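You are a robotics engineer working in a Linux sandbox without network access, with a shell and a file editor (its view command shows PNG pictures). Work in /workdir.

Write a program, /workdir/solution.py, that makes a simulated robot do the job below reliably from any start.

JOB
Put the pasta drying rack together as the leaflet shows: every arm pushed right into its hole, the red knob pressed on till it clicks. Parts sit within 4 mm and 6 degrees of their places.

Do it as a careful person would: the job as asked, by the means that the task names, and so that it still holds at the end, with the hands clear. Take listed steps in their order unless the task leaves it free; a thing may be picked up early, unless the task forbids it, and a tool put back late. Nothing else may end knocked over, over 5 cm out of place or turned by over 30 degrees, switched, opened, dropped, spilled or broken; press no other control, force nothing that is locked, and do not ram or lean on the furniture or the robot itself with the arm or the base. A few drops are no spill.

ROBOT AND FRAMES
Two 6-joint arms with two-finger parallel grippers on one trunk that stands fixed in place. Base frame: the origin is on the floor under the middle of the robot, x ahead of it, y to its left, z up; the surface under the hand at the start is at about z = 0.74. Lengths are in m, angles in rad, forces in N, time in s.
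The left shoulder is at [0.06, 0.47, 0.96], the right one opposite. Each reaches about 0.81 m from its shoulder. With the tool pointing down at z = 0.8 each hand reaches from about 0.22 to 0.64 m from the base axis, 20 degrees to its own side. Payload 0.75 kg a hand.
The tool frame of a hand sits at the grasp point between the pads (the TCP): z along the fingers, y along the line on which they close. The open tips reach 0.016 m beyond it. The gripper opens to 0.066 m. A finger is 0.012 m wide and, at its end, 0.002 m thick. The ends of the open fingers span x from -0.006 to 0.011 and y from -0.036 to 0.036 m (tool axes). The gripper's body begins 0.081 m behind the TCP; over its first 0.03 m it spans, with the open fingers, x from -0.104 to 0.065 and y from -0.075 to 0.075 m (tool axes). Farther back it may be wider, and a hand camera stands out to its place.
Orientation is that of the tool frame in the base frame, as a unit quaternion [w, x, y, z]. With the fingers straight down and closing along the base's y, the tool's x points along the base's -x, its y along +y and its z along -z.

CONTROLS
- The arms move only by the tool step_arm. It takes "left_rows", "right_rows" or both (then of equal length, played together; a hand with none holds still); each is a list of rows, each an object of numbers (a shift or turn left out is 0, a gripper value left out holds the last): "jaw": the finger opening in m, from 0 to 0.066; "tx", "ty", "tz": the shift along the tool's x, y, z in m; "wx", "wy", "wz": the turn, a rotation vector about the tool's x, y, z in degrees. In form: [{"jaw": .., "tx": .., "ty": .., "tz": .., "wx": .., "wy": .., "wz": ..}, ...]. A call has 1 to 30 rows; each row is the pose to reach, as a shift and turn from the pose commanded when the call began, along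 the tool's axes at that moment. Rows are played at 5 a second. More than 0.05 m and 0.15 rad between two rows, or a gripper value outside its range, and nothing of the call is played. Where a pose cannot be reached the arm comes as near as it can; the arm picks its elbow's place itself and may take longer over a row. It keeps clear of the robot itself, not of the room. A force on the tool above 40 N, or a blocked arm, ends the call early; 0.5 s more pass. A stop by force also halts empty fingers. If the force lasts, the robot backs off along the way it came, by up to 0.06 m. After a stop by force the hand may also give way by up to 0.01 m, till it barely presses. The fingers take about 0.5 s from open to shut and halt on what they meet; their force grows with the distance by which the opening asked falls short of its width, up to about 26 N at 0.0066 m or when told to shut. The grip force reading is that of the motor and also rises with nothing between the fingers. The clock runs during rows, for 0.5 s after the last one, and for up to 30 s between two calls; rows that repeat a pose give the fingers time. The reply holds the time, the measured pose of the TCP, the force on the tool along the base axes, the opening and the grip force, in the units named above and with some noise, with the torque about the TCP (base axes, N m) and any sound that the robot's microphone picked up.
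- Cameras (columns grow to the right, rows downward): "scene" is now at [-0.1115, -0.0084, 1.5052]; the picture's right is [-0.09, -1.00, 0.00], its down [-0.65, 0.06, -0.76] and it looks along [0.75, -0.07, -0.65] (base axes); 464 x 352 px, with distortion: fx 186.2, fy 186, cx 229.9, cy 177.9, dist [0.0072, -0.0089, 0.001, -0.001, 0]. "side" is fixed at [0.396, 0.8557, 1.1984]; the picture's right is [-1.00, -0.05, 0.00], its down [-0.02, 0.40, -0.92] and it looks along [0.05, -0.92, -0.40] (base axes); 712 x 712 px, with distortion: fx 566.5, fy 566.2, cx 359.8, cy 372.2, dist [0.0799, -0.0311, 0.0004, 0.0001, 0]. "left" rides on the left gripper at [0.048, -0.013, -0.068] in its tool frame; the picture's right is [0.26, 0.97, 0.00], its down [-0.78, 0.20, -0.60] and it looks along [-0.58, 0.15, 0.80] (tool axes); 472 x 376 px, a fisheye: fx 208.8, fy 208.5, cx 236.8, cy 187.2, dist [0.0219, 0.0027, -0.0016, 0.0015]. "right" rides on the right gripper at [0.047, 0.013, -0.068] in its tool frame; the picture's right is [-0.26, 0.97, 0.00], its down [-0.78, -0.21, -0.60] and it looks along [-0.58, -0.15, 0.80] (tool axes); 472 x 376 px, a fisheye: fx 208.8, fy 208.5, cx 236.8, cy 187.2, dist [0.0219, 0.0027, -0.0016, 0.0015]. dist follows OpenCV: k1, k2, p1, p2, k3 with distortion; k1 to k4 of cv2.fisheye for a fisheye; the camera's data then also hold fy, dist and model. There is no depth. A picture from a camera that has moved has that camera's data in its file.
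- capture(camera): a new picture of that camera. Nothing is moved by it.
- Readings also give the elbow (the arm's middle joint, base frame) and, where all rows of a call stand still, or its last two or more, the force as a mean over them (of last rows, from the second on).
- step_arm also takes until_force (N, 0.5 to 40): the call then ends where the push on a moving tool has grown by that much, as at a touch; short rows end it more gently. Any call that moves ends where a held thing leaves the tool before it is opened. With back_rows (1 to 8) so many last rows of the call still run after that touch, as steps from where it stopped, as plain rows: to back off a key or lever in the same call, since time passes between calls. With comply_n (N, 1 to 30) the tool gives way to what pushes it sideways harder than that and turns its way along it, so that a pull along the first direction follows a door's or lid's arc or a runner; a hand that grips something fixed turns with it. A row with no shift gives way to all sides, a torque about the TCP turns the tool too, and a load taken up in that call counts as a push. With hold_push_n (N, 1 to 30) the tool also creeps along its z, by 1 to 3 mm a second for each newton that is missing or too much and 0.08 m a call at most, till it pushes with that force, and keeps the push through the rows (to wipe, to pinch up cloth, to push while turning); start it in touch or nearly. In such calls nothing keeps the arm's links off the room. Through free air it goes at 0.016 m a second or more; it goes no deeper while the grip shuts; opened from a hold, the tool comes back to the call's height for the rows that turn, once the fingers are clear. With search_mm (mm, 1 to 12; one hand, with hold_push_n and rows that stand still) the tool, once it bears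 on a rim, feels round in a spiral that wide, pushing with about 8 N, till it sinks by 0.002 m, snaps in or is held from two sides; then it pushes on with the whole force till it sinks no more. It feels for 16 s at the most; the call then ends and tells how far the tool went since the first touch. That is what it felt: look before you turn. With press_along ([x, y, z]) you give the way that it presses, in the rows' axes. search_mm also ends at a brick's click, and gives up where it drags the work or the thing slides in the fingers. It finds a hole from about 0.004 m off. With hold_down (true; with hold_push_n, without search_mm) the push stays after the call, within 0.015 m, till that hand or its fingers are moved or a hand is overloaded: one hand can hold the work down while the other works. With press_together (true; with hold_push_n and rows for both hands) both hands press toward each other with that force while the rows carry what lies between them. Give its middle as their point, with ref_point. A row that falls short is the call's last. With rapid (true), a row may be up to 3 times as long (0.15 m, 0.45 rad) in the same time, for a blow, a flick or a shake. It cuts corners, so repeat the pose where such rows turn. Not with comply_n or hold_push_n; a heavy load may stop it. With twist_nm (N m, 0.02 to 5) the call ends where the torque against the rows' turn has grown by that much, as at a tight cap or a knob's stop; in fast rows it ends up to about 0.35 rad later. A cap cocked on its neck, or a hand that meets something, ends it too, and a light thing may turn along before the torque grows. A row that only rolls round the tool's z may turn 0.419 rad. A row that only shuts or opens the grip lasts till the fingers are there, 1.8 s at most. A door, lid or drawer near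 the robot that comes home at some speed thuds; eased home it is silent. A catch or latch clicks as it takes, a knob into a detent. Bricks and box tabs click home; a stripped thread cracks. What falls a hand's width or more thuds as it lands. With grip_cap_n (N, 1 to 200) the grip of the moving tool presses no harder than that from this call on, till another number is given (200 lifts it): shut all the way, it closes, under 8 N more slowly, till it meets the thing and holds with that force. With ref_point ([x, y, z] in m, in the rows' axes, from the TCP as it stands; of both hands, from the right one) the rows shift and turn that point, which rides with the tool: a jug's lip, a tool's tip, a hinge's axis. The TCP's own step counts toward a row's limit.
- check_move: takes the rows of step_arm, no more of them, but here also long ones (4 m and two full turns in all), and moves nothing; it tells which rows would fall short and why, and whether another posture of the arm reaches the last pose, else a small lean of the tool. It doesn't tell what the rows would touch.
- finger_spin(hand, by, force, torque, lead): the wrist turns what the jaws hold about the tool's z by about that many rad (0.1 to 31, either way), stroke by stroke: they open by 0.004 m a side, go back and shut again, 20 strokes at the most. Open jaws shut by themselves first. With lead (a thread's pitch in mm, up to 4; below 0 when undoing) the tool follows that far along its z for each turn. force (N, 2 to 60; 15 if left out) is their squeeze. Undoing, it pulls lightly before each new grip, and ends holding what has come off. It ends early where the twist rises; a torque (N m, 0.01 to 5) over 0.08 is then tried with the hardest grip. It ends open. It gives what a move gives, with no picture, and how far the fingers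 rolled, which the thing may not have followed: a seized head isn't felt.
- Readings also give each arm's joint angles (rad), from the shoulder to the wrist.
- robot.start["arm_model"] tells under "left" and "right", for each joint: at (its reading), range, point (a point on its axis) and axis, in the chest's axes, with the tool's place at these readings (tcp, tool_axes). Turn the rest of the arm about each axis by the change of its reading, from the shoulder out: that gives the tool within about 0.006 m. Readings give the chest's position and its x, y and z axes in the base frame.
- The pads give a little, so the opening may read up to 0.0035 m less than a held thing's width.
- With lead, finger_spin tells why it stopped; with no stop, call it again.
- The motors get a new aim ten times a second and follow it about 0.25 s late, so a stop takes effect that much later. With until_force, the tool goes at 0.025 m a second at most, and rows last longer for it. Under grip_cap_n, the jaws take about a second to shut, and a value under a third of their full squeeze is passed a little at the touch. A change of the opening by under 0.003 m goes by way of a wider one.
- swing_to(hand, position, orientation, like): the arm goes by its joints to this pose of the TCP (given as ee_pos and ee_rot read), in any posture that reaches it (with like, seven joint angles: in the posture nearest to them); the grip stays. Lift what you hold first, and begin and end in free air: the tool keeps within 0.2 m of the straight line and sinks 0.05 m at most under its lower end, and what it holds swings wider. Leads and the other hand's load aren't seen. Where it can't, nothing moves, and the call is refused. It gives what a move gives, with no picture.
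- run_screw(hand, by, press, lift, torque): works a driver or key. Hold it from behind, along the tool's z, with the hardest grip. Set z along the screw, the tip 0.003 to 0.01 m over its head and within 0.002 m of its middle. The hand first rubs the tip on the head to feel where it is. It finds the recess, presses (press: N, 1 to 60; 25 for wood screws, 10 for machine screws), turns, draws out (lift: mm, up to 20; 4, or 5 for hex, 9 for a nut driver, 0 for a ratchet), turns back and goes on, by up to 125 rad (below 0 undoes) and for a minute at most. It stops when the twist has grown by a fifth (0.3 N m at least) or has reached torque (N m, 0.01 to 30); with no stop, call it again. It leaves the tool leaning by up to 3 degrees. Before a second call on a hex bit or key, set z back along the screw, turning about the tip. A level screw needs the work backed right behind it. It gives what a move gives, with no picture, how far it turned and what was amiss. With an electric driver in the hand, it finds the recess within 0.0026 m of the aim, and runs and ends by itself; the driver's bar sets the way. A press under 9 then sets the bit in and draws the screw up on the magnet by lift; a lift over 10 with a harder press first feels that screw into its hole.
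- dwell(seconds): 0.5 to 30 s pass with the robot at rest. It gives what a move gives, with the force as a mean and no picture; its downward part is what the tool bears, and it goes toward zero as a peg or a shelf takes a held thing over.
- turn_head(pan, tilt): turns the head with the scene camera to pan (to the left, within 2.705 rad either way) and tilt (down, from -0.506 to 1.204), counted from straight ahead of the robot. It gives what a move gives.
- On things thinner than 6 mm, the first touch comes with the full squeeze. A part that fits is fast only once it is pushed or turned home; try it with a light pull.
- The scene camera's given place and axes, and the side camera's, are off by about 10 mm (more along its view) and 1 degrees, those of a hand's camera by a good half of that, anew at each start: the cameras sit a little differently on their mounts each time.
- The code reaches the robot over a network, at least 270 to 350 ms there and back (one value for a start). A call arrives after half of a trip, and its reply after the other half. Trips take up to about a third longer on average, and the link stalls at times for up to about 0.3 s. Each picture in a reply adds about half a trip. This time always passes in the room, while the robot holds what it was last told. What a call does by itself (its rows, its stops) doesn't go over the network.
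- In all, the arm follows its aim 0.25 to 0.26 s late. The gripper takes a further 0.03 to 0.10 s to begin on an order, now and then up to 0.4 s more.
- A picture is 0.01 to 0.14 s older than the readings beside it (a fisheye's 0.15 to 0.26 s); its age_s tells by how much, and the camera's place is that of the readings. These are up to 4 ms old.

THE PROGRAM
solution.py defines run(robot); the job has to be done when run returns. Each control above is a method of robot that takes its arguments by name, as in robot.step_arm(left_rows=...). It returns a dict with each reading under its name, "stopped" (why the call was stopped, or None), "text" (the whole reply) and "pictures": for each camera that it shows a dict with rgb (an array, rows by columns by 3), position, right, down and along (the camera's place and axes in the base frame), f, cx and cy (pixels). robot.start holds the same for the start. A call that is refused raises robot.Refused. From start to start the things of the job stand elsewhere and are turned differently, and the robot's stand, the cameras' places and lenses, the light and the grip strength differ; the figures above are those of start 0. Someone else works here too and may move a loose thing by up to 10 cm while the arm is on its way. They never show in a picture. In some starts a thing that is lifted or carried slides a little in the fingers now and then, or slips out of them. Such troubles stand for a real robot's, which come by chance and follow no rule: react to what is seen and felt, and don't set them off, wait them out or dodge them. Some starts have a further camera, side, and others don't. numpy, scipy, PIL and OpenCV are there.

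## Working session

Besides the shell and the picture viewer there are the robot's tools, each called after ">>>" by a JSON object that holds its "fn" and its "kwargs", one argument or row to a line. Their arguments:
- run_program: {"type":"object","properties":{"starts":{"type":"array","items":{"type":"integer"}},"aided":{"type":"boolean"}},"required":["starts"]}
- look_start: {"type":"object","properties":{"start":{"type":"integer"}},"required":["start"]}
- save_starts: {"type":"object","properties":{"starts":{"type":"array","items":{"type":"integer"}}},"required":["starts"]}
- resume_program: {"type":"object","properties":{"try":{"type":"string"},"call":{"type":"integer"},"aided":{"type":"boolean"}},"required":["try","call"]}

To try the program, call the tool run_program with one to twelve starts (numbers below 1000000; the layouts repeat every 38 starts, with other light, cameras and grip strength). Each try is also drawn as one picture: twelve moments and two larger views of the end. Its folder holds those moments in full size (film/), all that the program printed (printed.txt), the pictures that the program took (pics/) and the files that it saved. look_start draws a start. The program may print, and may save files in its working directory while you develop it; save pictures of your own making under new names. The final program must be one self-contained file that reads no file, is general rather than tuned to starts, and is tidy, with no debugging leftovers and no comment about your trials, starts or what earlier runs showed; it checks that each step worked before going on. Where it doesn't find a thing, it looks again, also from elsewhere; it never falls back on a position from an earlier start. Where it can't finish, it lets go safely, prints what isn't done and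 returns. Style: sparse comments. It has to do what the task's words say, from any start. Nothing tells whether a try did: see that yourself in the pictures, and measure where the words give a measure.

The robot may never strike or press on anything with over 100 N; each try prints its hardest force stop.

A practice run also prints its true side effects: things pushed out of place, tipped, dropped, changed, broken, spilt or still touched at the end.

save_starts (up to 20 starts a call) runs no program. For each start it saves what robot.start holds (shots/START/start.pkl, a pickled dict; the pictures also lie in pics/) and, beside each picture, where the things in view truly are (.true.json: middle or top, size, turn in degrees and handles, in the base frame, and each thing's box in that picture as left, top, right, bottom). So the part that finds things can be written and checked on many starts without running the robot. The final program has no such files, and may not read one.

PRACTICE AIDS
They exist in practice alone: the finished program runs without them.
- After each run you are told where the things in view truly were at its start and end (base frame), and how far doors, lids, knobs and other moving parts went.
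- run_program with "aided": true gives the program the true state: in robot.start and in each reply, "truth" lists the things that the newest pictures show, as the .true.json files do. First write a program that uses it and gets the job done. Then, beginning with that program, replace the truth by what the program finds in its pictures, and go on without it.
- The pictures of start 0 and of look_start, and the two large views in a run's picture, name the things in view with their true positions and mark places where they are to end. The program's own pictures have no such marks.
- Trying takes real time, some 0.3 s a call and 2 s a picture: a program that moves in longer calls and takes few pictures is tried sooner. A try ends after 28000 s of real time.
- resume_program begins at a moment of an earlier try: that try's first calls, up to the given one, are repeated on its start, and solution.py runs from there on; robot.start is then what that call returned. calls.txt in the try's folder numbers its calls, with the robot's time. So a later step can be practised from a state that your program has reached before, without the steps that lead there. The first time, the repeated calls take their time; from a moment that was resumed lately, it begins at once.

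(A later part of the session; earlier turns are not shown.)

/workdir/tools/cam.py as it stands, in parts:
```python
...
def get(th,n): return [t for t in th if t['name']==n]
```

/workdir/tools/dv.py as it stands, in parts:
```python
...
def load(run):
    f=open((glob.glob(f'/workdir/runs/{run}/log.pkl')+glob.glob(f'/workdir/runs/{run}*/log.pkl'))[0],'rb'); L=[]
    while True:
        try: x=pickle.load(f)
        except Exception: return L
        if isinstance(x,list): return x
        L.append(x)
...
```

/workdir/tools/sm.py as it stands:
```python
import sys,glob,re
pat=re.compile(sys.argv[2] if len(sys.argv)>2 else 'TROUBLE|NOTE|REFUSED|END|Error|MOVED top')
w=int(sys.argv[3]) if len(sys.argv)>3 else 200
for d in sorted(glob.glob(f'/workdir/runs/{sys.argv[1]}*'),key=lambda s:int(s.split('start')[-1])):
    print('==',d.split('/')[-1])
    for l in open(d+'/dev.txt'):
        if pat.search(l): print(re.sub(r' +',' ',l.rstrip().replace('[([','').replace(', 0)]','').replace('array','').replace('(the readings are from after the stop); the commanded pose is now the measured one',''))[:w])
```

>>> {"fn": "run_program", "kwargs": {
  "starts": [38,39,40,41,42,43,44,45,46,47,48,49],
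  "aided": true
}}

```text
start 38: the program ran to its end; ended at 1062 s after 781 calls; force stops 1, the hardest at 40 N; side effects: rack arm3 on the floor; rack arm6 on the floor; rack post is still touched; rack arm5 is still touched; picture: runs/040_start38/film.png
truly, at the start (base frame, m): rack foot middle [0.412, 0.001, 0.753], turned 110.0 degrees; rack post middle [0.695, 0.236, 0.862], turned -60.0 degrees; drying arm middle [0.393, 0.295, 0.77], turned -99.0 degrees; drying arm middle [0.424, -0.346, 0.77], turned -64.0 degrees; drying arm middle [0.441, 0.288, 0.77], turned -99.0 degrees; drying arm middle [0.467, -0.325, 0.77], turned -64.0 degrees; drying arm middle [0.488, 0.28, 0.77], turned -99.0 degrees; drying arm middle [0.51, -0.304, 0.77], turned -64.0 degrees; drying arm middle [0.535, 0.273, 0.77], turned -99.0 degrees; drying arm middle [0.553, -0.283, 0.77], turned -64.0 degrees; top knob middle [0.615, -0.248, 0.773], turned 112.0 degrees; drying board middle [0.518, 0.276, 0.756], turned -99.0 degrees; drying board middle [0.535, -0.291, 0.754], turned -64.0 degrees
truly, at the end (base frame, m): rack foot middle [0.42, -0.028, 0.753], turned 56.0 degrees; rack post middle [0.286, 0.465, 0.802], turned 172.0 degrees; drying arm middle [0.304, 0.414, 0.84], turned -72.0 degrees; drying arm middle [0.272, 0.462, 0.881], turned -11.0 degrees; drying arm middle [0.159, 0.305, 0.006], turned -16.0 degrees; drying arm middle [0.279, 0.535, 0.807], turned 84.0 degrees; drying arm middle [0.323, 0.436, 1.123], turned 0.0 degrees; drying arm middle [0.312, 0.502, 0.006], turned -1.0 degrees; drying arm middle [0.212, 0.521, 0.789], turned -73.0 degrees; drying arm middle [0.208, 0.401, 0.831], turned 86.0 degrees; top knob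 middle [0.615, -0.248, 0.773], turned 112.0 degrees; drying board middle [0.535, -0.291, 0.754], turned -64.0 degrees
CRASH Unseen("the rack wasn't seen where it should be")

start 39: the program ran to its end; ended at 1197 s after 795 calls; force stops 0; side effects: rack arm8 on the floor; rack arm3 is still touched; picture: runs/040_start39/film.png
truly, at the start (base frame, m): rack foot middle [0.599, -0.067, 0.753], turned 26.0 degrees; rack post middle [0.58, 0.3, 0.874], turned -107.0 degrees; drying arm middle [0.333, 0.178, 0.77], turned -71.0 degrees; drying arm middle [0.351, -0.37, 0.77], turned -90.0 degrees; drying arm middle [0.379, 0.194, 0.77], turned -71.0 degrees; drying arm middle [0.399, -0.37, 0.77], turned -90.0 degrees; drying arm middle [0.424, 0.209, 0.77], turned -71.0 degrees; drying arm middle [0.447, -0.37, 0.77], turned -90.0 degrees; drying arm middle [0.469, 0.225, 0.77], turned -71.0 degrees; drying arm middle [0.495, -0.37, 0.77], turned -90.0 degrees; top knob middle [0.65, -0.32, 0.761], turned 125.0 degrees; drying board middle [0.452, 0.219, 0.756], turned -71.0 degrees; drying board middle [0.475, -0.37, 0.754], turned -90.0 degrees
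truly, at the end (base frame, m): rack foot middle [0.432, -0.098, 0.753], turned -139.0 degrees; rack post middle [0.432, -0.098, 0.867], turned -48.0 degrees; drying arm middle [0.476, -0.15, 0.848], turned -50.0 degrees; drying arm middle [0.499, -0.105, 0.897], turned 175.0 degrees; drying arm middle [0.331, 0.435, 1.143], turned -178.0 degrees; drying arm middle [0.427, -0.168, 0.93], turned 86.0 degrees; drying arm middle [0.389, -0.049, 0.914], turned -49.0 degrees; drying arm middle [0.448, -0.37, 0.77], turned -90.0 degrees; drying arm middle [0.38, -0.143, 0.881], turned 40.0 degrees; drying arm middle [0.091, -0.465, 0.006], turned 171.0 degrees; top knob middle [0.65, -0.32, 0.761], turned 125.0 degrees; drying board middle [0.476, -0.37, 0.754], turned -90.0 degrees
CRASH Stuck("the arm can't be brought to its hole like this")

start 40: the program ran to its end; ended at 1163 s after 841 calls; force stops 1, the hardest at 40 N; side effects: none; picture: runs/040_start40/film.png
truly, at the start (base frame, m): rack foot middle [0.388, 0.034, 0.753], turned -103.0 degrees; rack post middle [0.661, 0.045, 0.862], turned 81.0 degrees; drying arm middle [0.315, 0.308, 0.77], turned -86.0 degrees; drying arm middle [0.343, -0.256, 0.77], turned -87.0 degrees; drying arm middle [0.363, 0.312, 0.77], turned -86.0 degrees; drying arm middle [0.391, -0.253, 0.77], turned -87.0 degrees; drying arm middle [0.411, 0.316, 0.77], turned -86.0 degrees; drying arm middle [0.439, -0.251, 0.77], turned -87.0 degrees; drying arm middle [0.459, 0.319, 0.77], turned -86.0 degrees; drying arm middle [0.487, -0.248, 0.77], turned -87.0 degrees; top knob middle [0.658, -0.237, 0.761], turned 89.0 degrees; drying board middle [0.441, 0.318, 0.756], turned -86.0 degrees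; drying board middle [0.467, -0.249, 0.754], turned -87.0 degrees
truly, at the end (base frame, m): rack foot middle [0.42, -0.011, 0.753], turned -151.0 degrees; rack post middle [0.42, -0.011, 0.867], turned 29.0 degrees; drying arm middle [0.478, 0.023, 0.848], turned 30.0 degrees; drying arm middle [0.356, 0.008, 0.865], turned -16.0 degrees; drying arm middle [0.362, -0.043, 0.914], turned -151.0 degrees; drying arm middle [0.437, 0.054, 0.898], turned -105.0 degrees; drying arm middle [0.454, -0.068, 0.881], turned -59.0 degrees; drying arm middle [0.404, -0.075, 0.964], turned 76.0 degrees; drying arm middle [0.386, 0.046, 0.947], turned 121.0 degrees; drying arm middle [0.483, -0.03, 0.931], turned -17.0 degrees; top knob middle [0.42, -0.011, 1.0], turned 119.0 degrees; drying board middle [0.439, 0.318, 0.756], turned -86.0 degrees; drying board middle [0.468, -0.249, 0.754], turned -87.0 degrees

start 41: the program ran to its end; ended at 922 s after 654 calls; force stops 6, the hardest at 55 N; side effects: rack right board is still touched; picture: runs/040_start41/film.png
truly, at the start (base frame, m): rack foot middle [0.547, 0.104, 0.753], turned 2.0 degrees; rack post middle [0.427, 0.226, 0.862], turned -167.0 degrees; drying arm middle [0.47, 0.308, 0.77], turned -87.0 degrees; drying arm middle [0.479, -0.259, 0.77], turned -93.0 degrees; drying arm middle [0.517, 0.311, 0.77], turned -87.0 degrees; drying arm middle [0.527, -0.262, 0.77], turned -93.0 degrees; drying arm middle [0.565, 0.314, 0.77], turned -87.0 degrees; drying arm middle [0.575, -0.264, 0.77], turned -93.0 degrees; drying arm middle [0.613, 0.316, 0.77], turned -87.0 degrees; drying arm middle [0.623, -0.266, 0.77], turned -93.0 degrees; top knob middle [0.73, -0.298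, 0.773], turned 30.0 degrees; drying board middle [0.595, 0.315, 0.756], turned -87.0 degrees; drying board middle [0.603, -0.265, 0.754], turned -93.0 degrees
truly, at the end (base frame, m): rack foot middle [0.447, -0.009, 0.753], turned -118.0 degrees; rack post middle [0.447, -0.009, 0.867], turned 152.0 degrees; drying arm middle [0.465, -0.073, 0.865], turned -74.0 degrees; drying arm middle [0.479, 0.049, 0.881], turned -118.0 degrees; drying arm middle [0.384, -0.03, 0.898], turned 19.0 degrees; drying arm middle [0.388, 0.022, 0.848], turned 152.0 degrees; drying arm middle [0.43, 0.055, 0.931], turned -75.0 degrees; drying arm middle [0.506, -0.039, 0.914], turned -26.0 degrees; drying arm middle [0.613, 0.316, 0.77], turned -87.0 degrees; drying arm middle [0.676, -0.257, 0.77], turned -92.0 degrees; top knob middle [0.784, -0.288, 0.773], turned 31.0 degrees; drying board middle [0.656, -0.257, 0.754], turned -92.0 degrees
CRASH Trouble('the right arm was stopped: stopped in row 1 (right hand): the force on the tool passed its limit at 51 N (the readings are from after the stop); the commanded pose is now the measured one')

start 42: the program ran to its end; ended at 1084 s after 773 calls; force stops 0; side effects: none; picture: runs/040_start42/film.png
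truly, at the start (base frame, m): rack foot middle [0.451, 0.028, 0.753], turned -68.0 degrees; rack post middle [0.609, 0.153, 0.862], turned 158.0 degrees; drying arm middle [0.411, 0.304, 0.77], turned -88.0 degrees; drying arm middle [0.414, -0.197, 0.77], turned -113.0 degrees; drying arm middle [0.459, 0.306, 0.77], turned -88.0 degrees; drying arm middle [0.458, -0.216, 0.77], turned -113.0 degrees; drying arm middle [0.507, 0.307, 0.77], turned -88.0 degrees; drying arm middle [0.502, -0.236, 0.77], turned -113.0 degrees; drying arm middle [0.555, 0.308, 0.77], turned -88.0 degrees; drying arm middle [0.546, -0.255, 0.77], turned -113.0 degrees; top knob middle [0.626, -0.32, 0.773], turned 14.0 degrees; drying board middle [0.528, -0.247, 0.754], turned -113.0 degrees; drying board middle [0.537, 0.308, 0.756], turned -88.0 degrees
truly, at the end (base frame, m): rack foot middle [0.426, 0.028, 0.753], turned -161.0 degrees; rack post middle [0.426, 0.028, 0.867], turned 19.0 degrees; drying arm middle [0.362, 0.008, 0.914], turned -163.0 degrees; drying arm middle [0.366, 0.058, 0.864], turned -27.0 degrees; drying arm middle [0.448, -0.035, 0.881], turned -70.0 degrees; drying arm middle [0.398, -0.032, 0.964], turned -115.0 degrees; drying arm middle [0.488, 0.051, 0.848], turned 20.0 degrees; drying arm middle [0.484, -0.003, 0.931], turned -28.0 degrees; drying arm middle [0.402, 0.09, 0.947], turned -69.0 degrees; drying arm middle [0.453, 0.088, 0.898], turned 66.0 degrees; top knob middle [0.426, 0.028, 1.0], turned 3.0 degrees

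start 43: the program ran to its end; ended at 1106 s after 734 calls; force stops 0; side effects: none; picture: runs/040_start43/film.png
truly, at the start (base frame, m): rack foot middle [0.555, -0.079, 0.753], turned -137.0 degrees; rack post middle [0.646, 0.076, 0.862], turned -164.0 degrees; drying arm middle [0.325, 0.224, 0.77], turned -89.0 degrees; drying arm middle [0.335, -0.376, 0.77], turned -84.0 degrees; drying arm middle [0.373, 0.225, 0.77], turned -89.0 degrees; drying arm middle [0.383, -0.371, 0.77], turned -84.0 degrees; drying arm middle [0.421, 0.225, 0.77], turned -89.0 degrees; drying arm middle [0.43, -0.367, 0.77], turned -84.0 degrees; drying arm middle [0.469, 0.225, 0.77], turned -89.0 degrees; drying arm middle [0.478, -0.362, 0.77], turned -84.0 degrees; top knob middle [0.605, -0.394, 0.773], turned 122.0 degrees; drying board middle [0.451, 0.225, 0.756], turned -89.0 degrees; drying board middle [0.458, -0.364, 0.754], turned -84.0 degrees
truly, at the end (base frame, m): rack foot middle [0.492, -0.054, 0.753], turned -123.0 degrees; rack post middle [0.492, -0.054, 0.867], turned -122.0 degrees; drying arm middle [0.556, -0.037, 0.864], turned 15.0 degrees; drying arm middle [0.526, 0.003, 0.914], turned -121.0 degrees; drying arm middle [0.505, -0.119, 0.898], turned -78.0 degrees; drying arm middle [0.549, -0.088, 0.947], turned 150.0 degrees; drying arm middle [0.426, -0.067, 0.931], turned -168.0 degrees; drying arm middle [0.434, -0.019, 0.881], turned -31.0 degrees; drying arm middle [0.475, 0.01, 0.964], turned -75.0 degrees; drying arm middle [0.457, -0.111, 0.848], turned 59.0 degrees; top knob middle [0.605, -0.394, 0.773], turned 122.0 degrees; drying board middle [0.458, -0.364, 0.754], turned -84.0 degrees
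CRASH Unseen('no arm was found within reach')

start 44: the program ran to its end; ended at 1245 s after 945 calls; force stops 0; side effects: none; picture: runs/040_start44/film.png
truly, at the start (base frame, m): rack foot middle [0.511, 0.115, 0.753], turned 180.0 degrees; rack post middle [0.638, 0.08, 0.862], turned -158.0 degrees; drying arm middle [0.399, 0.376, 0.77], turned -91.0 degrees; drying arm middle [0.406, -0.173, 0.77], turned -107.0 degrees; drying arm middle [0.447, 0.376, 0.77], turned -91.0 degrees; drying arm middle [0.452, -0.188, 0.77], turned -107.0 degrees; drying arm middle [0.495, 0.375, 0.77], turned -91.0 degrees; drying arm middle [0.498, -0.202, 0.77], turned -107.0 degrees; drying arm middle [0.543, 0.374, 0.77], turned -91.0 degrees; drying arm middle [0.544, -0.216, 0.77], turned -107.0 degrees; top knob middle [0.618, -0.183, 0.773], turned 30.0 degrees; drying board middle [0.525, 0.374, 0.756], turned -91.0 degrees; drying board middle [0.525, -0.21, 0.754], turned -107.0 degrees
truly, at the end (base frame, m): rack foot middle [0.402, 0.057, 0.753], turned 127.0 degrees; rack post middle [0.402, 0.057, 0.867], turned -143.0 degrees; drying arm middle [0.335, 0.065, 0.93], turned 173.0 degrees; drying arm middle [0.362, 0.11, 0.881], turned -53.0 degrees; drying arm middle [0.392, -0.009, 0.898], turned -99.0 degrees; drying arm middle [0.443, 0.005, 0.947], turned -52.0 degrees; drying arm middle [0.468, 0.047, 0.865], turned -8.0 degrees; drying arm middle [0.456, 0.096, 0.914], turned 36.0 degrees; drying arm middle [0.413, 0.122, 0.964], turned -99.0 degrees; drying arm middle [0.37, 0.013, 0.772], turned -155.0 degrees; top knob middle [0.402, 0.057, 1.0], turned 23.0 degrees; drying board middle [0.523, 0.375, 0.756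], turned -91.0 degrees

start 45: the program ran to its end; ended at 1011 s after 735 calls; force stops 0; side effects: none; picture: runs/040_start45/film.png
truly, at the start (base frame, m): rack foot middle [0.442, 0.156, 0.753], turned 104.0 degrees; rack post middle [0.658, 0.297, 0.862], turned 164.0 degrees; drying arm middle [0.341, 0.379, 0.77], turned -90.0 degrees; drying arm middle [0.34, -0.202, 0.77], turned -85.0 degrees; drying arm middle [0.389, 0.379, 0.77], turned -90.0 degrees; drying arm middle [0.387, -0.199, 0.77], turned -85.0 degrees; drying arm middle [0.437, 0.379, 0.77], turned -90.0 degrees; drying arm middle [0.435, -0.195, 0.77], turned -85.0 degrees; drying arm middle [0.485, 0.38, 0.77], turned -90.0 degrees; drying arm middle [0.483, -0.191, 0.77], turned -85.0 degrees; top knob middle [0.611, -0.184, 0.773], turned 107.0 degrees; drying board middle [0.467, 0.38, 0.756], turned -90.0 degrees; drying board middle [0.463, -0.192, 0.754], turned -85.0 degrees
truly, at the end (base frame, m): rack foot middle [0.43, 0.043, 0.753], turned 16.0 degrees; rack post middle [0.43, 0.043, 0.867], turned 16.0 degrees; drying arm middle [0.366, 0.026, 0.914], turned -165.0 degrees; drying arm middle [0.367, 0.076, 0.864], turned -28.0 degrees; drying arm middle [0.413, 0.107, 0.947], turned 105.0 degrees; drying arm middle [0.463, 0.101, 0.898], turned -119.0 degrees; drying arm middle [0.446, -0.021, 0.881], turned -76.0 degrees; drying arm middle [0.399, -0.015, 0.964], turned -118.0 degrees; drying arm middle [0.494, 0.062, 0.848], turned 16.0 degrees; drying arm middle [0.489, 0.013, 0.931], turned -27.0 degrees; top knob middle [0.43, 0.043, 1.0], turned 108.0 degrees; drying board middle [0.466, 0.38, 0.756], turned -90.0 degrees

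start 46: the program ran to its end; ended at 914 s after 669 calls; force stops 0; side effects: none; picture: runs/040_start46/film.png
truly, at the start (base frame, m): rack foot middle [0.473, 0.133, 0.753], turned -92.0 degrees; rack post middle [0.649, 0.117, 0.862], turned -18.0 degrees; drying arm middle [0.351, 0.364, 0.77], turned -87.0 degrees; drying arm middle [0.377, -0.207, 0.77], turned -91.0 degrees; drying arm middle [0.399, 0.366, 0.77], turned -87.0 degrees; drying arm middle [0.425, -0.208, 0.77], turned -91.0 degrees; drying arm middle [0.447, 0.368, 0.77], turned -87.0 degrees; drying arm middle [0.473, -0.209, 0.77], turned -91.0 degrees; drying arm middle [0.495, 0.37, 0.77], turned -87.0 degrees; drying arm middle [0.521, -0.21, 0.77], turned -91.0 degrees; top knob middle [0.64, -0.178, 0.773], turned -103.0 degrees; drying board middle [0.477, 0.369, 0.756], turned -87.0 degrees; drying board middle [0.501, -0.21, 0.754], turned -91.0 degrees
truly, at the end (base frame, m): rack foot middle [0.468, 0.053, 0.753], turned 18.0 degrees; rack post middle [0.468, 0.053, 0.867], turned 18.0 degrees; drying arm middle [0.409, 0.083, 0.865], turned 153.0 degrees; drying arm middle [0.531, 0.075, 0.848], turned -160.0 degrees; drying arm middle [0.497, 0.112, 0.898], turned 64.0 degrees; drying arm middle [0.487, -0.011, 0.881], turned 106.0 degrees; drying arm middle [0.448, 0.116, 0.948], turned 108.0 degrees; drying arm middle [0.474, -0.209, 0.77], turned -91.0 degrees; drying arm middle [0.528, 0.022, 0.93], turned -27.0 degrees; drying arm middle [0.405, 0.033, 0.914], turned -163.0 degrees; top knob middle [0.641, -0.178, 0.773], turned -103.0 degrees; drying board middle [0.477, 0.369, 0.756], turned -87.0 degrees
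CRASH Unseen('no arm was found within reach')

start 47: the program ran to its end; ended at 1055 s after 749 calls; force stops 0; side effects: rack knob is still touched; picture: runs/040_start47/film.png
truly, at the start (base frame, m): rack foot middle [0.558, 0.087, 0.753], turned 136.0 degrees; rack post middle [0.444, 0.302, 0.862], turned -50.0 degrees; drying arm middle [0.349, 0.43, 0.77], turned -90.0 degrees; drying arm middle [0.363, -0.166, 0.77], turned -92.0 degrees; drying arm middle [0.397, 0.43, 0.77], turned -90.0 degrees; drying arm middle [0.411, -0.167, 0.77], turned -92.0 degrees; drying arm middle [0.445, 0.43, 0.77], turned -90.0 degrees; drying arm middle [0.459, -0.169, 0.77], turned -92.0 degrees; drying arm middle [0.493, 0.43, 0.77], turned -90.0 degrees; drying arm middle [0.507, -0.17, 0.77], turned -92.0 degrees; top knob middle [0.636, -0.175, 0.773], turned -118.0 degrees; drying board middle [0.475, 0.43, 0.756], turned -90.0 degrees; drying board middle [0.487, -0.169, 0.754], turned -92.0 degrees
truly, at the end (base frame, m): rack foot middle [0.452, 0.064, 0.753], turned 129.0 degrees; rack post middle [0.452, 0.064, 0.867], turned -141.0 degrees; drying arm middle [0.46, 0.129, 0.964], turned 83.0 degrees; drying arm middle [0.411, 0.116, 0.881], turned -52.0 degrees; drying arm middle [0.386, 0.072, 0.931], turned -7.0 degrees; drying arm middle [0.492, 0.01, 0.947], turned -53.0 degrees; drying arm middle [0.444, -0.002, 0.898], turned 83.0 degrees; drying arm middle [0.505, 0.104, 0.914], turned 37.0 degrees; drying arm middle [0.518, 0.055, 0.865], turned 173.0 degrees; drying arm middle [0.4, 0.022, 0.848], turned -141.0 degrees; top knob middle [0.447, 0.069, 1.041], turned -49.0 degrees; drying board middle [0.491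, -0.169, 0.754], turned -92.0 degrees; drying board middle [0.472, 0.43, 0.756], turned -90.0 degrees
CRASH Unseen("the held knob wasn't seen where it should be")

start 48: the program ran to its end; ended at 1101 s after 765 calls; force stops 0; side effects: none; picture: runs/040_start48/film.png
truly, at the start (base frame, m): rack foot middle [0.38, -0.052, 0.753], turned 130.0 degrees; rack post middle [0.602, 0.087, 0.862], turned -59.0 degrees; drying arm middle [0.285, 0.266, 0.77], turned -93.0 degrees; drying arm middle [0.279, -0.284, 0.77], turned -101.0 degrees; drying arm middle [0.333, 0.263, 0.77], turned -93.0 degrees; drying arm middle [0.326, -0.294, 0.77], turned -101.0 degrees; drying arm middle [0.381, 0.26, 0.77], turned -93.0 degrees; drying arm middle [0.373, -0.303, 0.77], turned -101.0 degrees; drying arm middle [0.429, 0.258, 0.77], turned -93.0 degrees; drying arm middle [0.42, -0.312, 0.77], turned -101.0 degrees; top knob middle [0.517, -0.327, 0.773], turned -56.0 degrees; drying board middle [0.411, 0.259, 0.756], turned -93.0 degrees; drying board middle [0.401, -0.308, 0.754], turned -101.0 degrees
truly, at the end (base frame, m): rack foot middle [0.449, -0.066, 0.753], turned 64.0 degrees; rack post middle [0.45, -0.066, 0.867], turned -116.0 degrees; drying arm middle [0.512, -0.043, 0.865], turned 20.0 degrees; drying arm middle [0.421, -0.126, 0.848], turned 64.0 degrees; drying arm middle [0.471, -0.13, 0.897], turned -72.0 degrees; drying arm middle [0.391, -0.036, 0.881], turned -28.0 degrees; drying arm middle [0.388, -0.09, 0.931], turned -159.0 degrees; drying arm middle [0.48, -0.006, 0.914], turned -117.0 degrees; drying arm middle [0.427, -0.004, 0.964], turned 110.0 degrees; drying arm middle [0.509, -0.098,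 0.947], turned 152.0 degrees; top knob middle [0.45, -0.066, 1.0], turned 82.0 degrees; drying board middle [0.402, -0.308, 0.754], turned -101.0 degrees; drying board middle [0.41, 0.259, 0.756], turned -93.0 degrees

start 49: the program ran to its end; ended at 582 s after 403 calls; force stops 0; side effects: rack arm4 is still touched; picture: runs/040_start49/film.png
truly, at the start (base frame, m): rack foot middle [0.468, 0.079, 0.753], turned -148.0 degrees; rack post middle [0.631, 0.348, 0.874], turned -92.0 degrees; drying arm middle [0.355, 0.325, 0.77], turned -94.0 degrees; drying arm middle [0.335, -0.287, 0.77], turned -68.0 degrees; drying arm middle [0.402, 0.321, 0.77], turned -94.0 degrees; drying arm middle [0.38, -0.269, 0.77], turned -68.0 degrees; drying arm middle [0.45, 0.318, 0.77], turned -94.0 degrees; drying arm middle [0.424, -0.251, 0.77], turned -68.0 degrees; drying arm middle [0.498, 0.314, 0.77], turned -94.0 degrees; drying arm middle [0.468, -0.232, 0.77], turned -68.0 degrees; top knob middle [0.571, -0.167, 0.773], turned 67.0 degrees; drying board middle [0.48, 0.315, 0.756], turned -94.0 degrees; drying board middle [0.45, -0.24, 0.754], turned -68.0 degrees
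truly, at the end (base frame, m): rack foot middle [0.461, 0.049, 0.753], turned -35.0 degrees; rack post middle [0.461, 0.049, 0.867], turned -36.0 degrees; drying arm middle [0.449, 0.114, 0.865], turned 100.0 degrees; drying arm middle [0.335, -0.287, 0.77], turned -68.0 degrees; drying arm middle [0.402, 0.322, 0.77], turned -94.0 degrees; drying arm middle [0.323, -0.444, 1.14], turned 177.0 degrees; drying arm middle [0.45, 0.318, 0.77], turned -94.0 degrees; drying arm middle [0.514, 0.009, 0.848], turned -37.0 degrees; drying arm middle [0.498, 0.314, 0.77], turned -94.0 degrees; drying arm middle [0.42, -0.004, 0.881], turned 52.0 degrees; top knob middle [0.571, -0.168, 0.773], turned 67.0 degrees; drying board middle [0.48, 0.315, 0.756], turned -94.0 degrees; drying board middle [0.45, -0.24, 0.754], turned -68.0 degrees
CRASH Stuck("the arm can't be brought to its hole like this")
```

```bash
cd /workdir; python tools/sm.py 040 'TROUBLE|NOTE|REFUSED|END|MOVED top' 210 | grep -v "grip is capped\|grip cap" | cut -c1-215 | head -150
```

```text
== 040_start38
 59 NOTE swing_to ['stopped (left hand): the force on the tool passed its limit at 40 N ']
 60 TROUBLE Trouble('the left arm was stopped on its way: stopped (left hand): the force on the tool passed its limit at 40 N ') [('set_post', 1414), ('bring', 1353), ('travel', 861)]
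 730 TROUBLE Unseen("the hole wasn't seen where it should be") [('set_dowel', 1505), ('stroke', 1084), ('g', 1617), ('progress', 1020), ('side_view', 994), ('locate', 1632), ('locate', 953)]
 741 TROUBLE Unseen("the rack wasn't seen where it should be") [('set_dowel', 1503), ('bring', 1352), ('see', 1500), ('see_rack', 1224), ('locate', 1632), ('locate', 953)]
 742 NOTE step_arm ['heard: thud, thud, thud, thud']
 751 TROUBLE Unseen("the rack wasn't seen where it should be") [('set_dowel', 1503), ('bring', 1352), ('see', 1500), ('see_rack', 1224), ('locate', 1632), ('locate', 953)]
 761 TROUBLE Unseen("the rack wasn't seen where it should be") [('set_dowel', 1503), ('bring', 1352), ('see', 1500), ('see_rack', 1224), ('locate', 1632), ('locate', 953)]
 771 TROUBLE Unseen("the rack wasn't seen where it should be") [('set_dowel', 1503), ('bring', 1352), ('see', 1500), ('see_rack', 1224), ('locate', 1632), ('locate', 953)]
 781 END real=998 {'step_arm': 414, 'swing_to': 222, 'turn_head': 0, 'capture': 214}
== 040_start39
 199 TROUBLE Unseen("the arm wasn't seen where it should be") [('set_dowel', 1505), ('enter', 1052), ('align', 1042), ('measure', 1013), ('locate', 1632), ('locate', 953)]
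 335 NOTE step_arm ['heard: thud']
 744 TROUBLE Unseen("the rack wasn't seen where it should be") [('set_dowel', 1497), ('fetch_dowel', 1485), ('face', 1470), ('g', 1617), ('turn_rack', 1452), ('see_rack', 1224), ('locate', 1632), ('locate', 953
 769 TROUBLE Stuck("the arm can't be brought to its hole like this") [('set_dowel', 1503), ('bring', 1344)]
 777 TROUBLE Stuck("the arm can't be brought to its hole like this") [('set_dowel', 1503), ('bring', 1344)]
 783 TROUBLE Stuck("the arm can't be brought to its hole like this") [('set_dowel', 1503), ('bring', 1344)]
 789 TROUBLE Stuck("the arm can't be brought to its hole like this") [('set_dowel', 1503), ('bring', 1344)]
 795 END real=1020 {'step_arm': 468, 'swing_to': 202, 'turn_head': 0, 'capture': 201}
== 040_start40
 73 NOTE swing_to ['stopped (left hand): the force on the tool passed its limit at 40 N ']
 74 TROUBLE Trouble('the left arm was stopped on its way: stopped (left hand): the force on the tool passed its limit at 40 N ') [('set_post', 1414), ('bring', 1353), ('travel', 861)]
 832 NOTE step_arm ['heard: snap']
 841 END real=1014 {'step_arm': 451, 'swing_to': 213, 'turn_head': 0, 'capture': 215}
== 040_start41
 547 NOTE step_arm ['stopped in row 2 (right hand): the force on the tool passed its limit at 40 N ']
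 548 TROUBLE Trouble('the right arm was stopped: stopped in row 2 (right hand): the force on the tool passed its limit at 40 N ') [('set_dowel', 1497), ('fetch_dowel', 1486), ('fetch', 1306), ('g', 1617), ('clo
 568 NOTE step_arm ['stopped in row 1 (right hand): the force on the tool passed its limit at 49 N ']
 569 TROUBLE Trouble('the right arm was stopped: stopped in row 1 (right hand): the force on the tool passed its limit at 49 N ') [('set_dowel', 1497), ('fetch_dowel', 1486), ('fetch', 1306), ('g', 1617), ('clo
 589 NOTE step_arm ['stopped in row 1 (right hand): the force on the tool passed its limit at 55 N ']
 590 TROUBLE Trouble('the right arm was stopped: stopped in row 1 (right hand): the force on the tool passed its limit at 55 N ') [('set_dowel', 1497), ('fetch_dowel', 1486), ('fetch', 1306), ('g', 1617), ('clo
 610 NOTE step_arm ['stopped in row 1 (right hand): the force on the tool passed its limit at 46 N ']
 611 TROUBLE Trouble('the right arm was stopped: stopped in row 1 (right hand): the force on the tool passed its limit at 46 N ') [('set_dowel', 1497), ('fetch_dowel', 1486), ('fetch', 1306), ('g', 1617), ('clo
 632 NOTE step_arm ['stopped in row 1 (right hand): the force on the tool passed its limit at 47 N ']
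 633 TROUBLE Trouble('the right arm was stopped: stopped in row 1 (right hand): the force on the tool passed its limit at 47 N ') [('set_dowel', 1497), ('fetch_dowel', 1486), ('fetch', 1306), ('g', 1617), ('clo
 653 NOTE step_arm ['stopped in row 1 (right hand): the force on the tool passed its limit at 51 N ']
 654 END real=817 {'step_arm': 341, 'swing_to': 189, 'turn_head': 0, 'capture': 176}
== 040_start42
 665 REFUSED swing_to it found no way there; nothing moved
 764 NOTE step_arm ['heard: snap']
 772 END real=979 {'step_arm': 430, 'swing_to': 185, 'turn_head': 0, 'capture': 207}
== 040_start43
 558 REFUSED swing_to it found no way there; nothing moved
 673 TROUBLE Unseen("the hole wasn't seen where it should be") [('set_dowel', 1505), ('stroke', 1084), ('g', 1617), ('progress', 1020), ('side_view', 994), ('locate', 1632), ('locate', 953)]
 674 NOTE step_arm ['stopped in row 6 (left hand): the held thing left the tool; the commanded pose is now the measured one']
 703 TROUBLE Unseen("the held arm wasn't seen where it should be") [('set_dowel', 1505), ('enter', 1052), ('align', 1042), ('measure', 1008), ('felt', 962), ('locate', 1632), ('locate', 953)]
 712 TROUBLE Unseen('no arm was found within reach') [('set_dowel', 1497), ('fetch_dowel', 1484)]
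 719 TROUBLE Unseen('no arm was found within reach') [('set_dowel', 1497), ('fetch_dowel', 1484)]
 726 TROUBLE Unseen('no arm was found within reach') [('set_dowel', 1497), ('fetch_dowel', 1484)]
 733 END real=957 {'step_arm': 415, 'swing_to': 191, 'turn_head': 0, 'capture': 215}
== 040_start44
 154 TROUBLE Trouble("the arm wouldn't line up") [('set_dowel', 1505), ('enter', 1052), ('align', 1046)]
 194 NOTE step_arm ['heard: thud']
 337 TROUBLE Trouble("the arm wouldn't go in") [('set_dowel', 1505), ('enter', 1067)]
 937 NOTE step_arm ['heard: snap']
 945 END real=1217 {'step_arm': 555, 'swing_to': 203, 'turn_head': 1, 'capture': 267}
== 040_start45
 193 REFUSED swing_to it found no way there; nothing moved
 194 NOTE step_arm ['left hand out of reach, approached as far as the arm can: row 4 (row 4: the arm would meet the other arm; short by 0.019 m and 0.0 rad)']
 726 NOTE step_arm ['heard: snap']
 734 END real=901 {'step_arm': 373, 'swing_to': 194, 'turn_head': 0, 'capture': 197}
== 040_start46
 634 TROUBLE Unseen('no arm was found within reach') [('set_dowel', 1497), ('fetch_dowel', 1484)]
 641 TROUBLE Unseen('no arm was found within reach') [('set_dowel', 1497), ('fetch_dowel', 1484)]
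 648 TROUBLE Unseen('no arm was found within reach') [('set_dowel', 1497), ('fetch_dowel', 1484)]
 655 TROUBLE Unseen('no arm was found within reach') [('set_dowel', 1497), ('fetch_dowel', 1484)]
 662 TROUBLE Unseen('no arm was found within reach') [('set_dowel', 1497), ('fetch_dowel', 1484)]
 669 END real=847 {'step_arm': 378, 'swing_to': 171, 'turn_head': 0, 'capture': 175}
== 040_start47
 644 NOTE step_arm ['stopped in row 2 (left hand): the held thing left the tool; the commanded pose is now the measured one']
 679 TROUBLE Unseen("the held knob wasn't seen where it should be") [('set_knob', 1529), ('enter', 1050), ('measure', 1008), ('felt', 962), ('locate', 1632), ('locate', 953)]
 693 TROUBLE Unseen("the held knob wasn't seen where it should be") [('set_knob', 1529), ('enter', 1050), ('measure', 1008), ('felt', 962), ('locate', 1632), ('locate', 953)]
 707 TROUBLE Unseen("the held knob wasn't seen where it should be") [('set_knob', 1529), ('enter', 1050), ('measure', 1008), ('felt', 962), ('locate', 1632), ('locate', 953)]
 721 TROUBLE Unseen("the held knob wasn't seen where it should be") [('set_knob', 1529), ('enter', 1050), ('measure', 1008), ('felt', 962), ('locate', 1632), ('locate', 953)]
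 735 TROUBLE Unseen("the held knob wasn't seen where it should be") [('set_knob', 1529), ('enter', 1050), ('measure', 1008), ('felt', 962), ('locate', 1632), ('locate', 953)]
 749 END real=980 {'step_arm': 400, 'swing_to': 231, 'turn_head': 0, 'capture': 204}
== 040_start48
 756 NOTE step_arm ['heard: snap']
 765 END real=994 {'step_arm': 425, 'swing_to': 223, 'turn_head': 0, 'capture': 211}
== 040_start49
 331 TROUBLE Unseen("the rack wasn't seen where it should be") [('set_dowel', 1511), ('locate', 1632), ('locate', 953)]
 373 TROUBLE Unseen("the arm wasn't seen where it should be") [('set_dowel', 1505), ('enter', 1052), ('align', 1042), ('measure', 1013), ('locate', 1632), ('locate', 953)]
 384 TROUBLE Stuck("the arm can't be brought to its hole like this") [('set_dowel', 1503), ('bring', 1344)]
 391 TROUBLE Stuck("the arm can't be brought to its hole like this") [('set_dowel', 1503), ('bring', 1344)]
 397 TROUBLE Stuck("the arm can't be brought to its hole like this") [('set_dowel', 1503), ('bring', 1344)]
 403 END real=502 {'step_arm': 198, 'swing_to': 113, 'turn_head': 0, 'capture': 113}
```

```bash
cd /workdir; p(){ echo "=== $1"; awk -v a=$2 -v b=$3 '$1+0>=a && $1+0<=b' runs/040_start$1/dev.txt | grep -v creep | sed 's/  */ /g' | cut -c1-170; }; p 38 705 731; p 39 305 345; p 44 170 200; p 49 318 335; p 43 655 676
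```

```text
=== 38
 710 see held arm 0.79 0 [ 0.8 0.2 0.1 0. -0.6 -0. ]
 711 see arm 0.97 1 [ 5.9 -2.4 6. -0.6 -3. -0. ]
 711 cmp 0.75 0.97 [ 0.1 -2. -29.4 -0.3 -3.6 0. ] sd [2.5 9.9 2.7 3.9 1.3] read [ -1.3 -0.8 -34.7 0.3 -0.7]
 711 cmp 0.62 0.79 [ -0. -1.7 -30.6 -1.6 -0.2 0. ] sd [3.6 0.9 3.5 0.7 2.1] read [ -1.3 -0.8 -34.7 0.3 -0.7]
 714 cmp 0.73 0.71 [ 0.5 -0.2 -12.3 0. 0.6 0. ] sd [2.6 9.4 1.6 2. 1.1] read [ 0.1 0.1 -13.7 0. 0.2]
 714 cmp 0.67 0.80 [ -0.1 0.7 -14. 0.6 2.2 0. ] sd [3.5 0.8 3.3 0.6 2. ] read [ 0.1 0.1 -13.7 0. 0.2]
 717 cmp 0.76 0.75 [ -1.6 0.7 -13. -0.7 -2.3 0. ] sd [2.4 9.4 1.6 2. 1. ] read [ 0.3 0.3 -12.5 -0.1 0.2]
 717 cmp 0.67 0.77 [ -1.4 0.9 -14.3 0.4 0.8 0. ] sd [3.5 0.8 3.3 0.6 2. ] read [ 0.3 0.3 -12.5 -0.1 0.2]
 724 progress [7.5 0.1] {0: 28.7, 1: 28.7, 2: 27.9, 3: 29.1, 4: 27.9, 5: 28.5, 6: 28.7, 7: 7.1} [0]
 727 progress [14.8 17.8] {0: 28.4, 1: 29.0, 2: 28.0, 3: 28.6, 4: 28.7, 5: 28.5, 6: 28.3, 7: 14.9} [3]
 730 see hole 0.62 14 [11.4 10.2 1.5 -1.3 -0.3 -0.3]
 730 TROUBLE Unseen("the hole wasn't seen where it should be") [('set_dowel', 1505), ('stroke', 1084), ('g', 1617), ('progress', 1020), ('side_view', 994), ('locate', 163
=== 39
 305 see arm 0.90 1 [ 1.8 7.2 11.4 -2.1 -0.4 0.6]
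 307 see arm 0.87 0 [-0.7 -3.4 0.7 0. -0.1 -0.7]
 312 gripped left arm 0.0112 [ 0.1 0. 0.5 -0. -0.2 -0.2]
 316 see held arm 0.95 0 [-1.5 -0.3 -1. -0.2 1.8 0. ]
 322 see held arm 0.92 0 [ 0. -0. -0.6 -0.1 -0.6 -0. ]
 323 see arm 0.95 1 [ 1.7 6.5 4.8 -0.1 -1.2 -0. ]
 323 cmp 0.77 0.95 [ -1.1 6.1 -31.4 -0.4 -2. 0. ] sd [ 2.6 12.3 1.8 3.9 1.2] read [ -1. 0.1 -35.2 -0.2 -0.9]
 323 cmp 0.79 0.92 [ -2.4 0.5 -31. -0.5 -0.9 0. ] sd [3.5 0.9 3.7 1.1 3.7] read [ -1. 0.1 -35.2 -0.2 -0.9]
 326 cmp 0.76 0.90 [ 0.4 2.8 -12.8 0.1 -0.6 0. ] sd [ 2.6 11.1 0.7 2. 1.1] read [ 0.3 0.6 -13.1 -0. -0.3]
 326 cmp 0.83 0.95 [ -0.2 1.3 -13.3 0.6 0.4 0. ] sd [3.4 0.8 3.5 1. 3.4] read [ 0.3 0.6 -13.1 -0. -0.3]
 333 progress [7.7 0. ] {0: 28.7, 2: 7.9} [0]
 335 NOTE step_arm ['heard: thud']
 336 progress [27.2 3.9] {0: 28.6, 2: 27.3} [2]
 339 progress [32.8 4.5] {0: 29.0, 2: 28.9} [3]
 342 progress [37.7 4.5] {0: 28.8, 2: 28.1} [3]
=== 44
 172 cmp 0.83 0.66 [ 2.3 3. -17.5 0.4 -0.1 0. ] sd [2.7 6.4 6.9 2.1 1.8] read [ 6.2 1.8 -14.6 -0.1 1.1]
 172 see hole 0.45 0 [-2.5 -2.4 0.2 -1.3 1.6 0.1]
 175 cmp 0.82 0.68 [ 2.8 1.4 -12. 0.4 -1.3 0. ] sd [2.6 6.4 6.6 2.1 1.5] read [ 1.2 1. -13. -0.1 0.1]
 175 see hole 0.41 1 [ 7. 5. -2.8 -0. -0. 0.9]
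 186 progress [ 7.6 -0.1] {1: 5.8} [0]
 189 progress [34.6 -0.2] {1: 31.8} [0]
 192 progress [40. -0.1] {1: 37.3} [0]
 194 NOTE step_arm ['heard: thud']
 197 see rack 0.79 0 [ 3.1 -1.7 1.2 0.1 -0.4 -0.6]
 197 gauge 0 None {}
 198 see rack 0.74 1 [ 1.5 -0.2 0.3 1. 0.7 0.4]
 198 gauge 0 9.6 {}
 198 STEP set_dowel (1,)
=== 49
 320 MOVED rack foot [0.455 0.025 0.753] [0.464 0.043 0.753] 0
 320 see hole 0.79 20 [ 0.4 19.1 0.5 -0.1 0.4 -0.7]
 320 progress [15.8 38.6] {0: 28.7, 1: 29.0, 2: 15.8} [2]
 323 see hole 0.80 13 [ 0.6 15.1 0.7 -0.1 -0.1 0.2]
 323 progress [17.9 54. ] {0: 28.7, 1: 28.1, 2: 18.8} [2]
 326 progress [28.6 59.4] {0: 28.7, 1: 28.1, 2: 29.6} [2]
 331 see rack 0.73 19 [ 2.4 55.6 2.6 0.3 0.4 0.6]
 331 TROUBLE Unseen("the rack wasn't seen where it should be") [('set_dowel', 1511), ('locate', 1632), ('locate', 953)]
=== 43
 661 progress [7.4 0.3] {0: 28.3, 1: 28.8, 2: 29.1, 3: 28.5, 4: 29.1, 5: 28.5, 6: 28.6, 7: 7.2} [0]
 664 progress [27.5 7.8] {0: 28.3, 1: 28.8, 2: 28.0, 3: 29.1, 4: 28.8, 5: 27.7, 6: 30.3, 7: 24.8} [2]
 667 progress [29.8 11. ] {0: 28.1, 1: 29.0, 2: 27.9, 3: 29.3, 4: 28.8, 5: 27.6, 6: 29.2, 7: 27.7} [3]
 670 progress [ 0. 15.1] {0: 28.9, 1: 28.1, 2: 28.8, 3: 29.3, 4: 28.0, 5: 29.4, 6: 28.1, 7: 28.0} [3]
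 673 MOVED rack foot [ 0.483 -0.027 0.753] [ 0.492 -0.054 0.753] 0
 673 MOVED rack post [ 0.484 -0.033 0.868] [ 0.493 -0.06 0.868] 3
 673 see hole 0.42 14 [ 6.6 6.3 0.2 -3.8 4.7 -0.8]
 673 TROUBLE Unseen("the hole wasn't seen where it should be") [('set_dowel', 1505), ('stroke', 1084), ('g', 1617), ('progress', 1020), ('side_view', 994), ('locate', 163
 674 NOTE step_arm ['stopped in row 6 (left hand): the held thing left the tool; the commanded pose is now the measured one']
```

```bash
cd /workdir; cat > tmp/q.py <<'E'
exec(open('/workdir/tools/dv.py').read())
for r,a,b in(('38',720,733),('39',325,338),('44',183,197),('49',322,334)):
    L=load('040_start'+r); print(r)
    for i in range(a,b):
        n,k,o=L[i]
        if n=='capture': print(i,n,k,[(t['centre']) for t in o['truth'] if t['name']=='drying arm' and abs(t['centre'][2]-.77)>.003])
        else:
            s='left' if 'left_rows' in k or k.get('hand')=='left' else 'right'
            print(i,n,s,len(k.get(s+'_rows',[])),k.get('grip_cap_n'),o[s+'_ee_pos'],o[s+'_width'],o[s+'_grasp_force'],o.get('heard'))
E
python tmp/q.py | cut -c1-220
```

```text
38
720 step_arm left 1 None [0.3937, 0.0817, 0.9601] 0.0088 11.0 None
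721 step_arm left 1 None [0.3942, 0.0778, 0.96] 0.0088 11.6 None
722 step_arm left 1 None [0.3937, 0.0734, 0.9589] 0.0088 11.2 None
723 step_arm left 1 None [0.3957, 0.0697, 0.9592] 0.0088 11.3 None
724 capture {'camera': 'right'} [[0.476, 0.007, 0.865], [0.448, 0.05, 0.914], [0.422, -0.071, 0.898], [0.355, 0.031, 0.881], [0.393, 0.08, 0.962], [0.374, -0.061, 0.848], [0.346, -0.02, 0.931], [0.466, -0.043, 0.947]]
725 step_arm left 2 1 [0.3966, 0.0687, 0.9592] 0.0088 11.4 None
726 step_arm left 7 None [0.4052, 0.0463, 0.9604] 0.0088 11.1 None
727 capture {'camera': 'right'} [[0.481, -0.006, 0.865], [0.455, 0.035, 0.917], [0.426, -0.084, 0.895], [0.361, 0.02, 0.885], [0.402, 0.057, 0.963], [0.378, -0.071, 0.847], [0.352, -0.033, 0.932], [0.472, -0.059, 0.945]]
728 step_arm left 2 1 [0.4049, 0.0452, 0.9608] 0.0088 11.0 None
729 step_arm left 5 None [0.4107, 0.0286, 0.9612] 0.0088 11.2 None
730 capture {'camera': 'right'} [[0.487, -0.022, 0.865], [0.461, 0.019, 0.917], [0.433, -0.101, 0.895], [0.367, 0.002, 0.885], [0.408, 0.04, 0.964], [0.384, -0.088, 0.847], [0.358, -0.051, 0.932], [0.477, -0.076, 0.945]]
731 step_arm left 7 None [0.4087, 0.048, 1.0096] 0.0084 10.7 None
732 step_arm right 2 200 [0.3206, -0.0291, 1.0178] 0.0658 0.1 None
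39
325 capture {'camera': 'left'} [[0.41, -0.031, 0.848], [0.5, 0.06, 0.882], [0.518, -0.116, 0.841]]
326 capture {'camera': 'right'} [[0.41, -0.031, 0.848], [0.5, 0.06, 0.882], [0.518, -0.116, 0.841]]
327 step_arm left 1 None [0.4906, 0.0419, 0.8769] 0.0106 21.2 None
328 step_arm left 1 None [0.4892, 0.0386, 0.8767] 0.0106 20.9 None
329 step_arm left 1 None [0.4885, 0.0369, 0.8768] 0.0106 21.2 None
330 step_arm left 1 None [0.4872, 0.0329, 0.876] 0.0106 20.9 None
331 step_arm left 1 None [0.4869, 0.029, 0.8762] 0.0106 21.7 None
332 step_arm left 1 None [0.4862, 0.0251, 0.8761] 0.0106 20.7 None
333 capture {'camera': 'right'} [[0.41, -0.031, 0.848], [0.494, 0.041, 0.881], [0.383, -0.165, 0.752]]
334 step_arm left 2 1 [0.4865, 0.0245, 0.8762] 0.0116 2.9 None
335 step_arm left 7 None [0.485, 0.0011, 0.8781] 0.0116 2.8 thud
336 capture {'camera': 'right'} [[0.411, -0.033, 0.85], [0.493, 0.017, 0.884], [0.099, -0.411, 0.006]]
337 step_arm left 2 1 [0.4851, 0.0009, 0.8781] 0.0116 2.6 None
44
183 step_arm right 1 None [0.4113, -0.0138, 0.8612] 0.0106 33.4 None
184 step_arm right 1 None [0.4126, -0.0104, 0.8627] 0.0106 33.2 None
185 step_arm right 1 None [0.4122, -0.0059, 0.8633] 0.0106 32.8 None
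186 capture {'camera': 'left'} [[0.413, -0.014, 0.862]]
187 step_arm right 2 1 [0.4124, -0.0051, 0.8635] 0.0116 2.7 None
188 step_arm right 7 None [0.4113, 0.0209, 0.8621] 0.0116 3.5 None
189 capture {'camera': 'left'} [[0.411, 0.013, 0.861]]
190 step_arm right 2 1 [0.4115, 0.0213, 0.8623] 0.0116 4.1 None
191 step_arm right 2 None [0.4111, 0.0263, 0.8624] 0.0116 3.3 None
192 capture {'camera': 'left'} [[0.411, 0.019, 0.861]]
193 step_arm right 1 None [0.411, 0.026, 0.8625] 0.0116 3.7 None
194 step_arm right 2 200 [0.4115, 0.0262, 0.8626] 0.0184 0.1 thud
195 step_arm right 2 200 [0.412, 0.0259, 0.8623] 0.0416 0.1 None
196 step_arm right 6 None [0.4128, 0.0015, 0.9086] 0.0416 0.1 None
49
322 step_arm right 5 None [0.4459, -0.0017, 0.8745] 0.0086 10.8 None
323 capture {'camera': 'left'} [[0.447, 0.122, 0.864], [0.532, 0.032, 0.848], [0.441, -0.009, 0.883]]
324 step_arm right 2 1 [0.4457, -0.001, 0.8746] 0.0086 11.6 None
325 step_arm right 5 None [0.4517, 0.0134, 0.8756] 0.0086 11.3 None
326 capture {'camera': 'left'} [[0.449, 0.127, 0.864], [0.534, 0.037, 0.849], [0.447, 0.006, 0.884]]
327 step_arm right 1 None [0.4518, 0.0134, 0.8757] 0.0086 11.2 None
328 step_arm right 2 200 [0.4518, 0.0125, 0.8756] 0.0186 0.2 None
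329 step_arm right 2 200 [0.4521, 0.0123, 0.8756] 0.0416 0.1 None
330 step_arm right 6 None [0.4428, -0.0071, 0.9206] 0.0416 0.1 None
331 capture {'camera': 'left'} [[0.447, 0.123, 0.865], [0.532, 0.034, 0.848], [0.445, 0.001, 0.881]]
332 step_arm left 2 200 [0.3458, 0.0468, 0.933] 0.066 0.0 None
333 step_arm left 6 None [0.3233, 0.0609, 0.9749] 0.066 0.1 None
```

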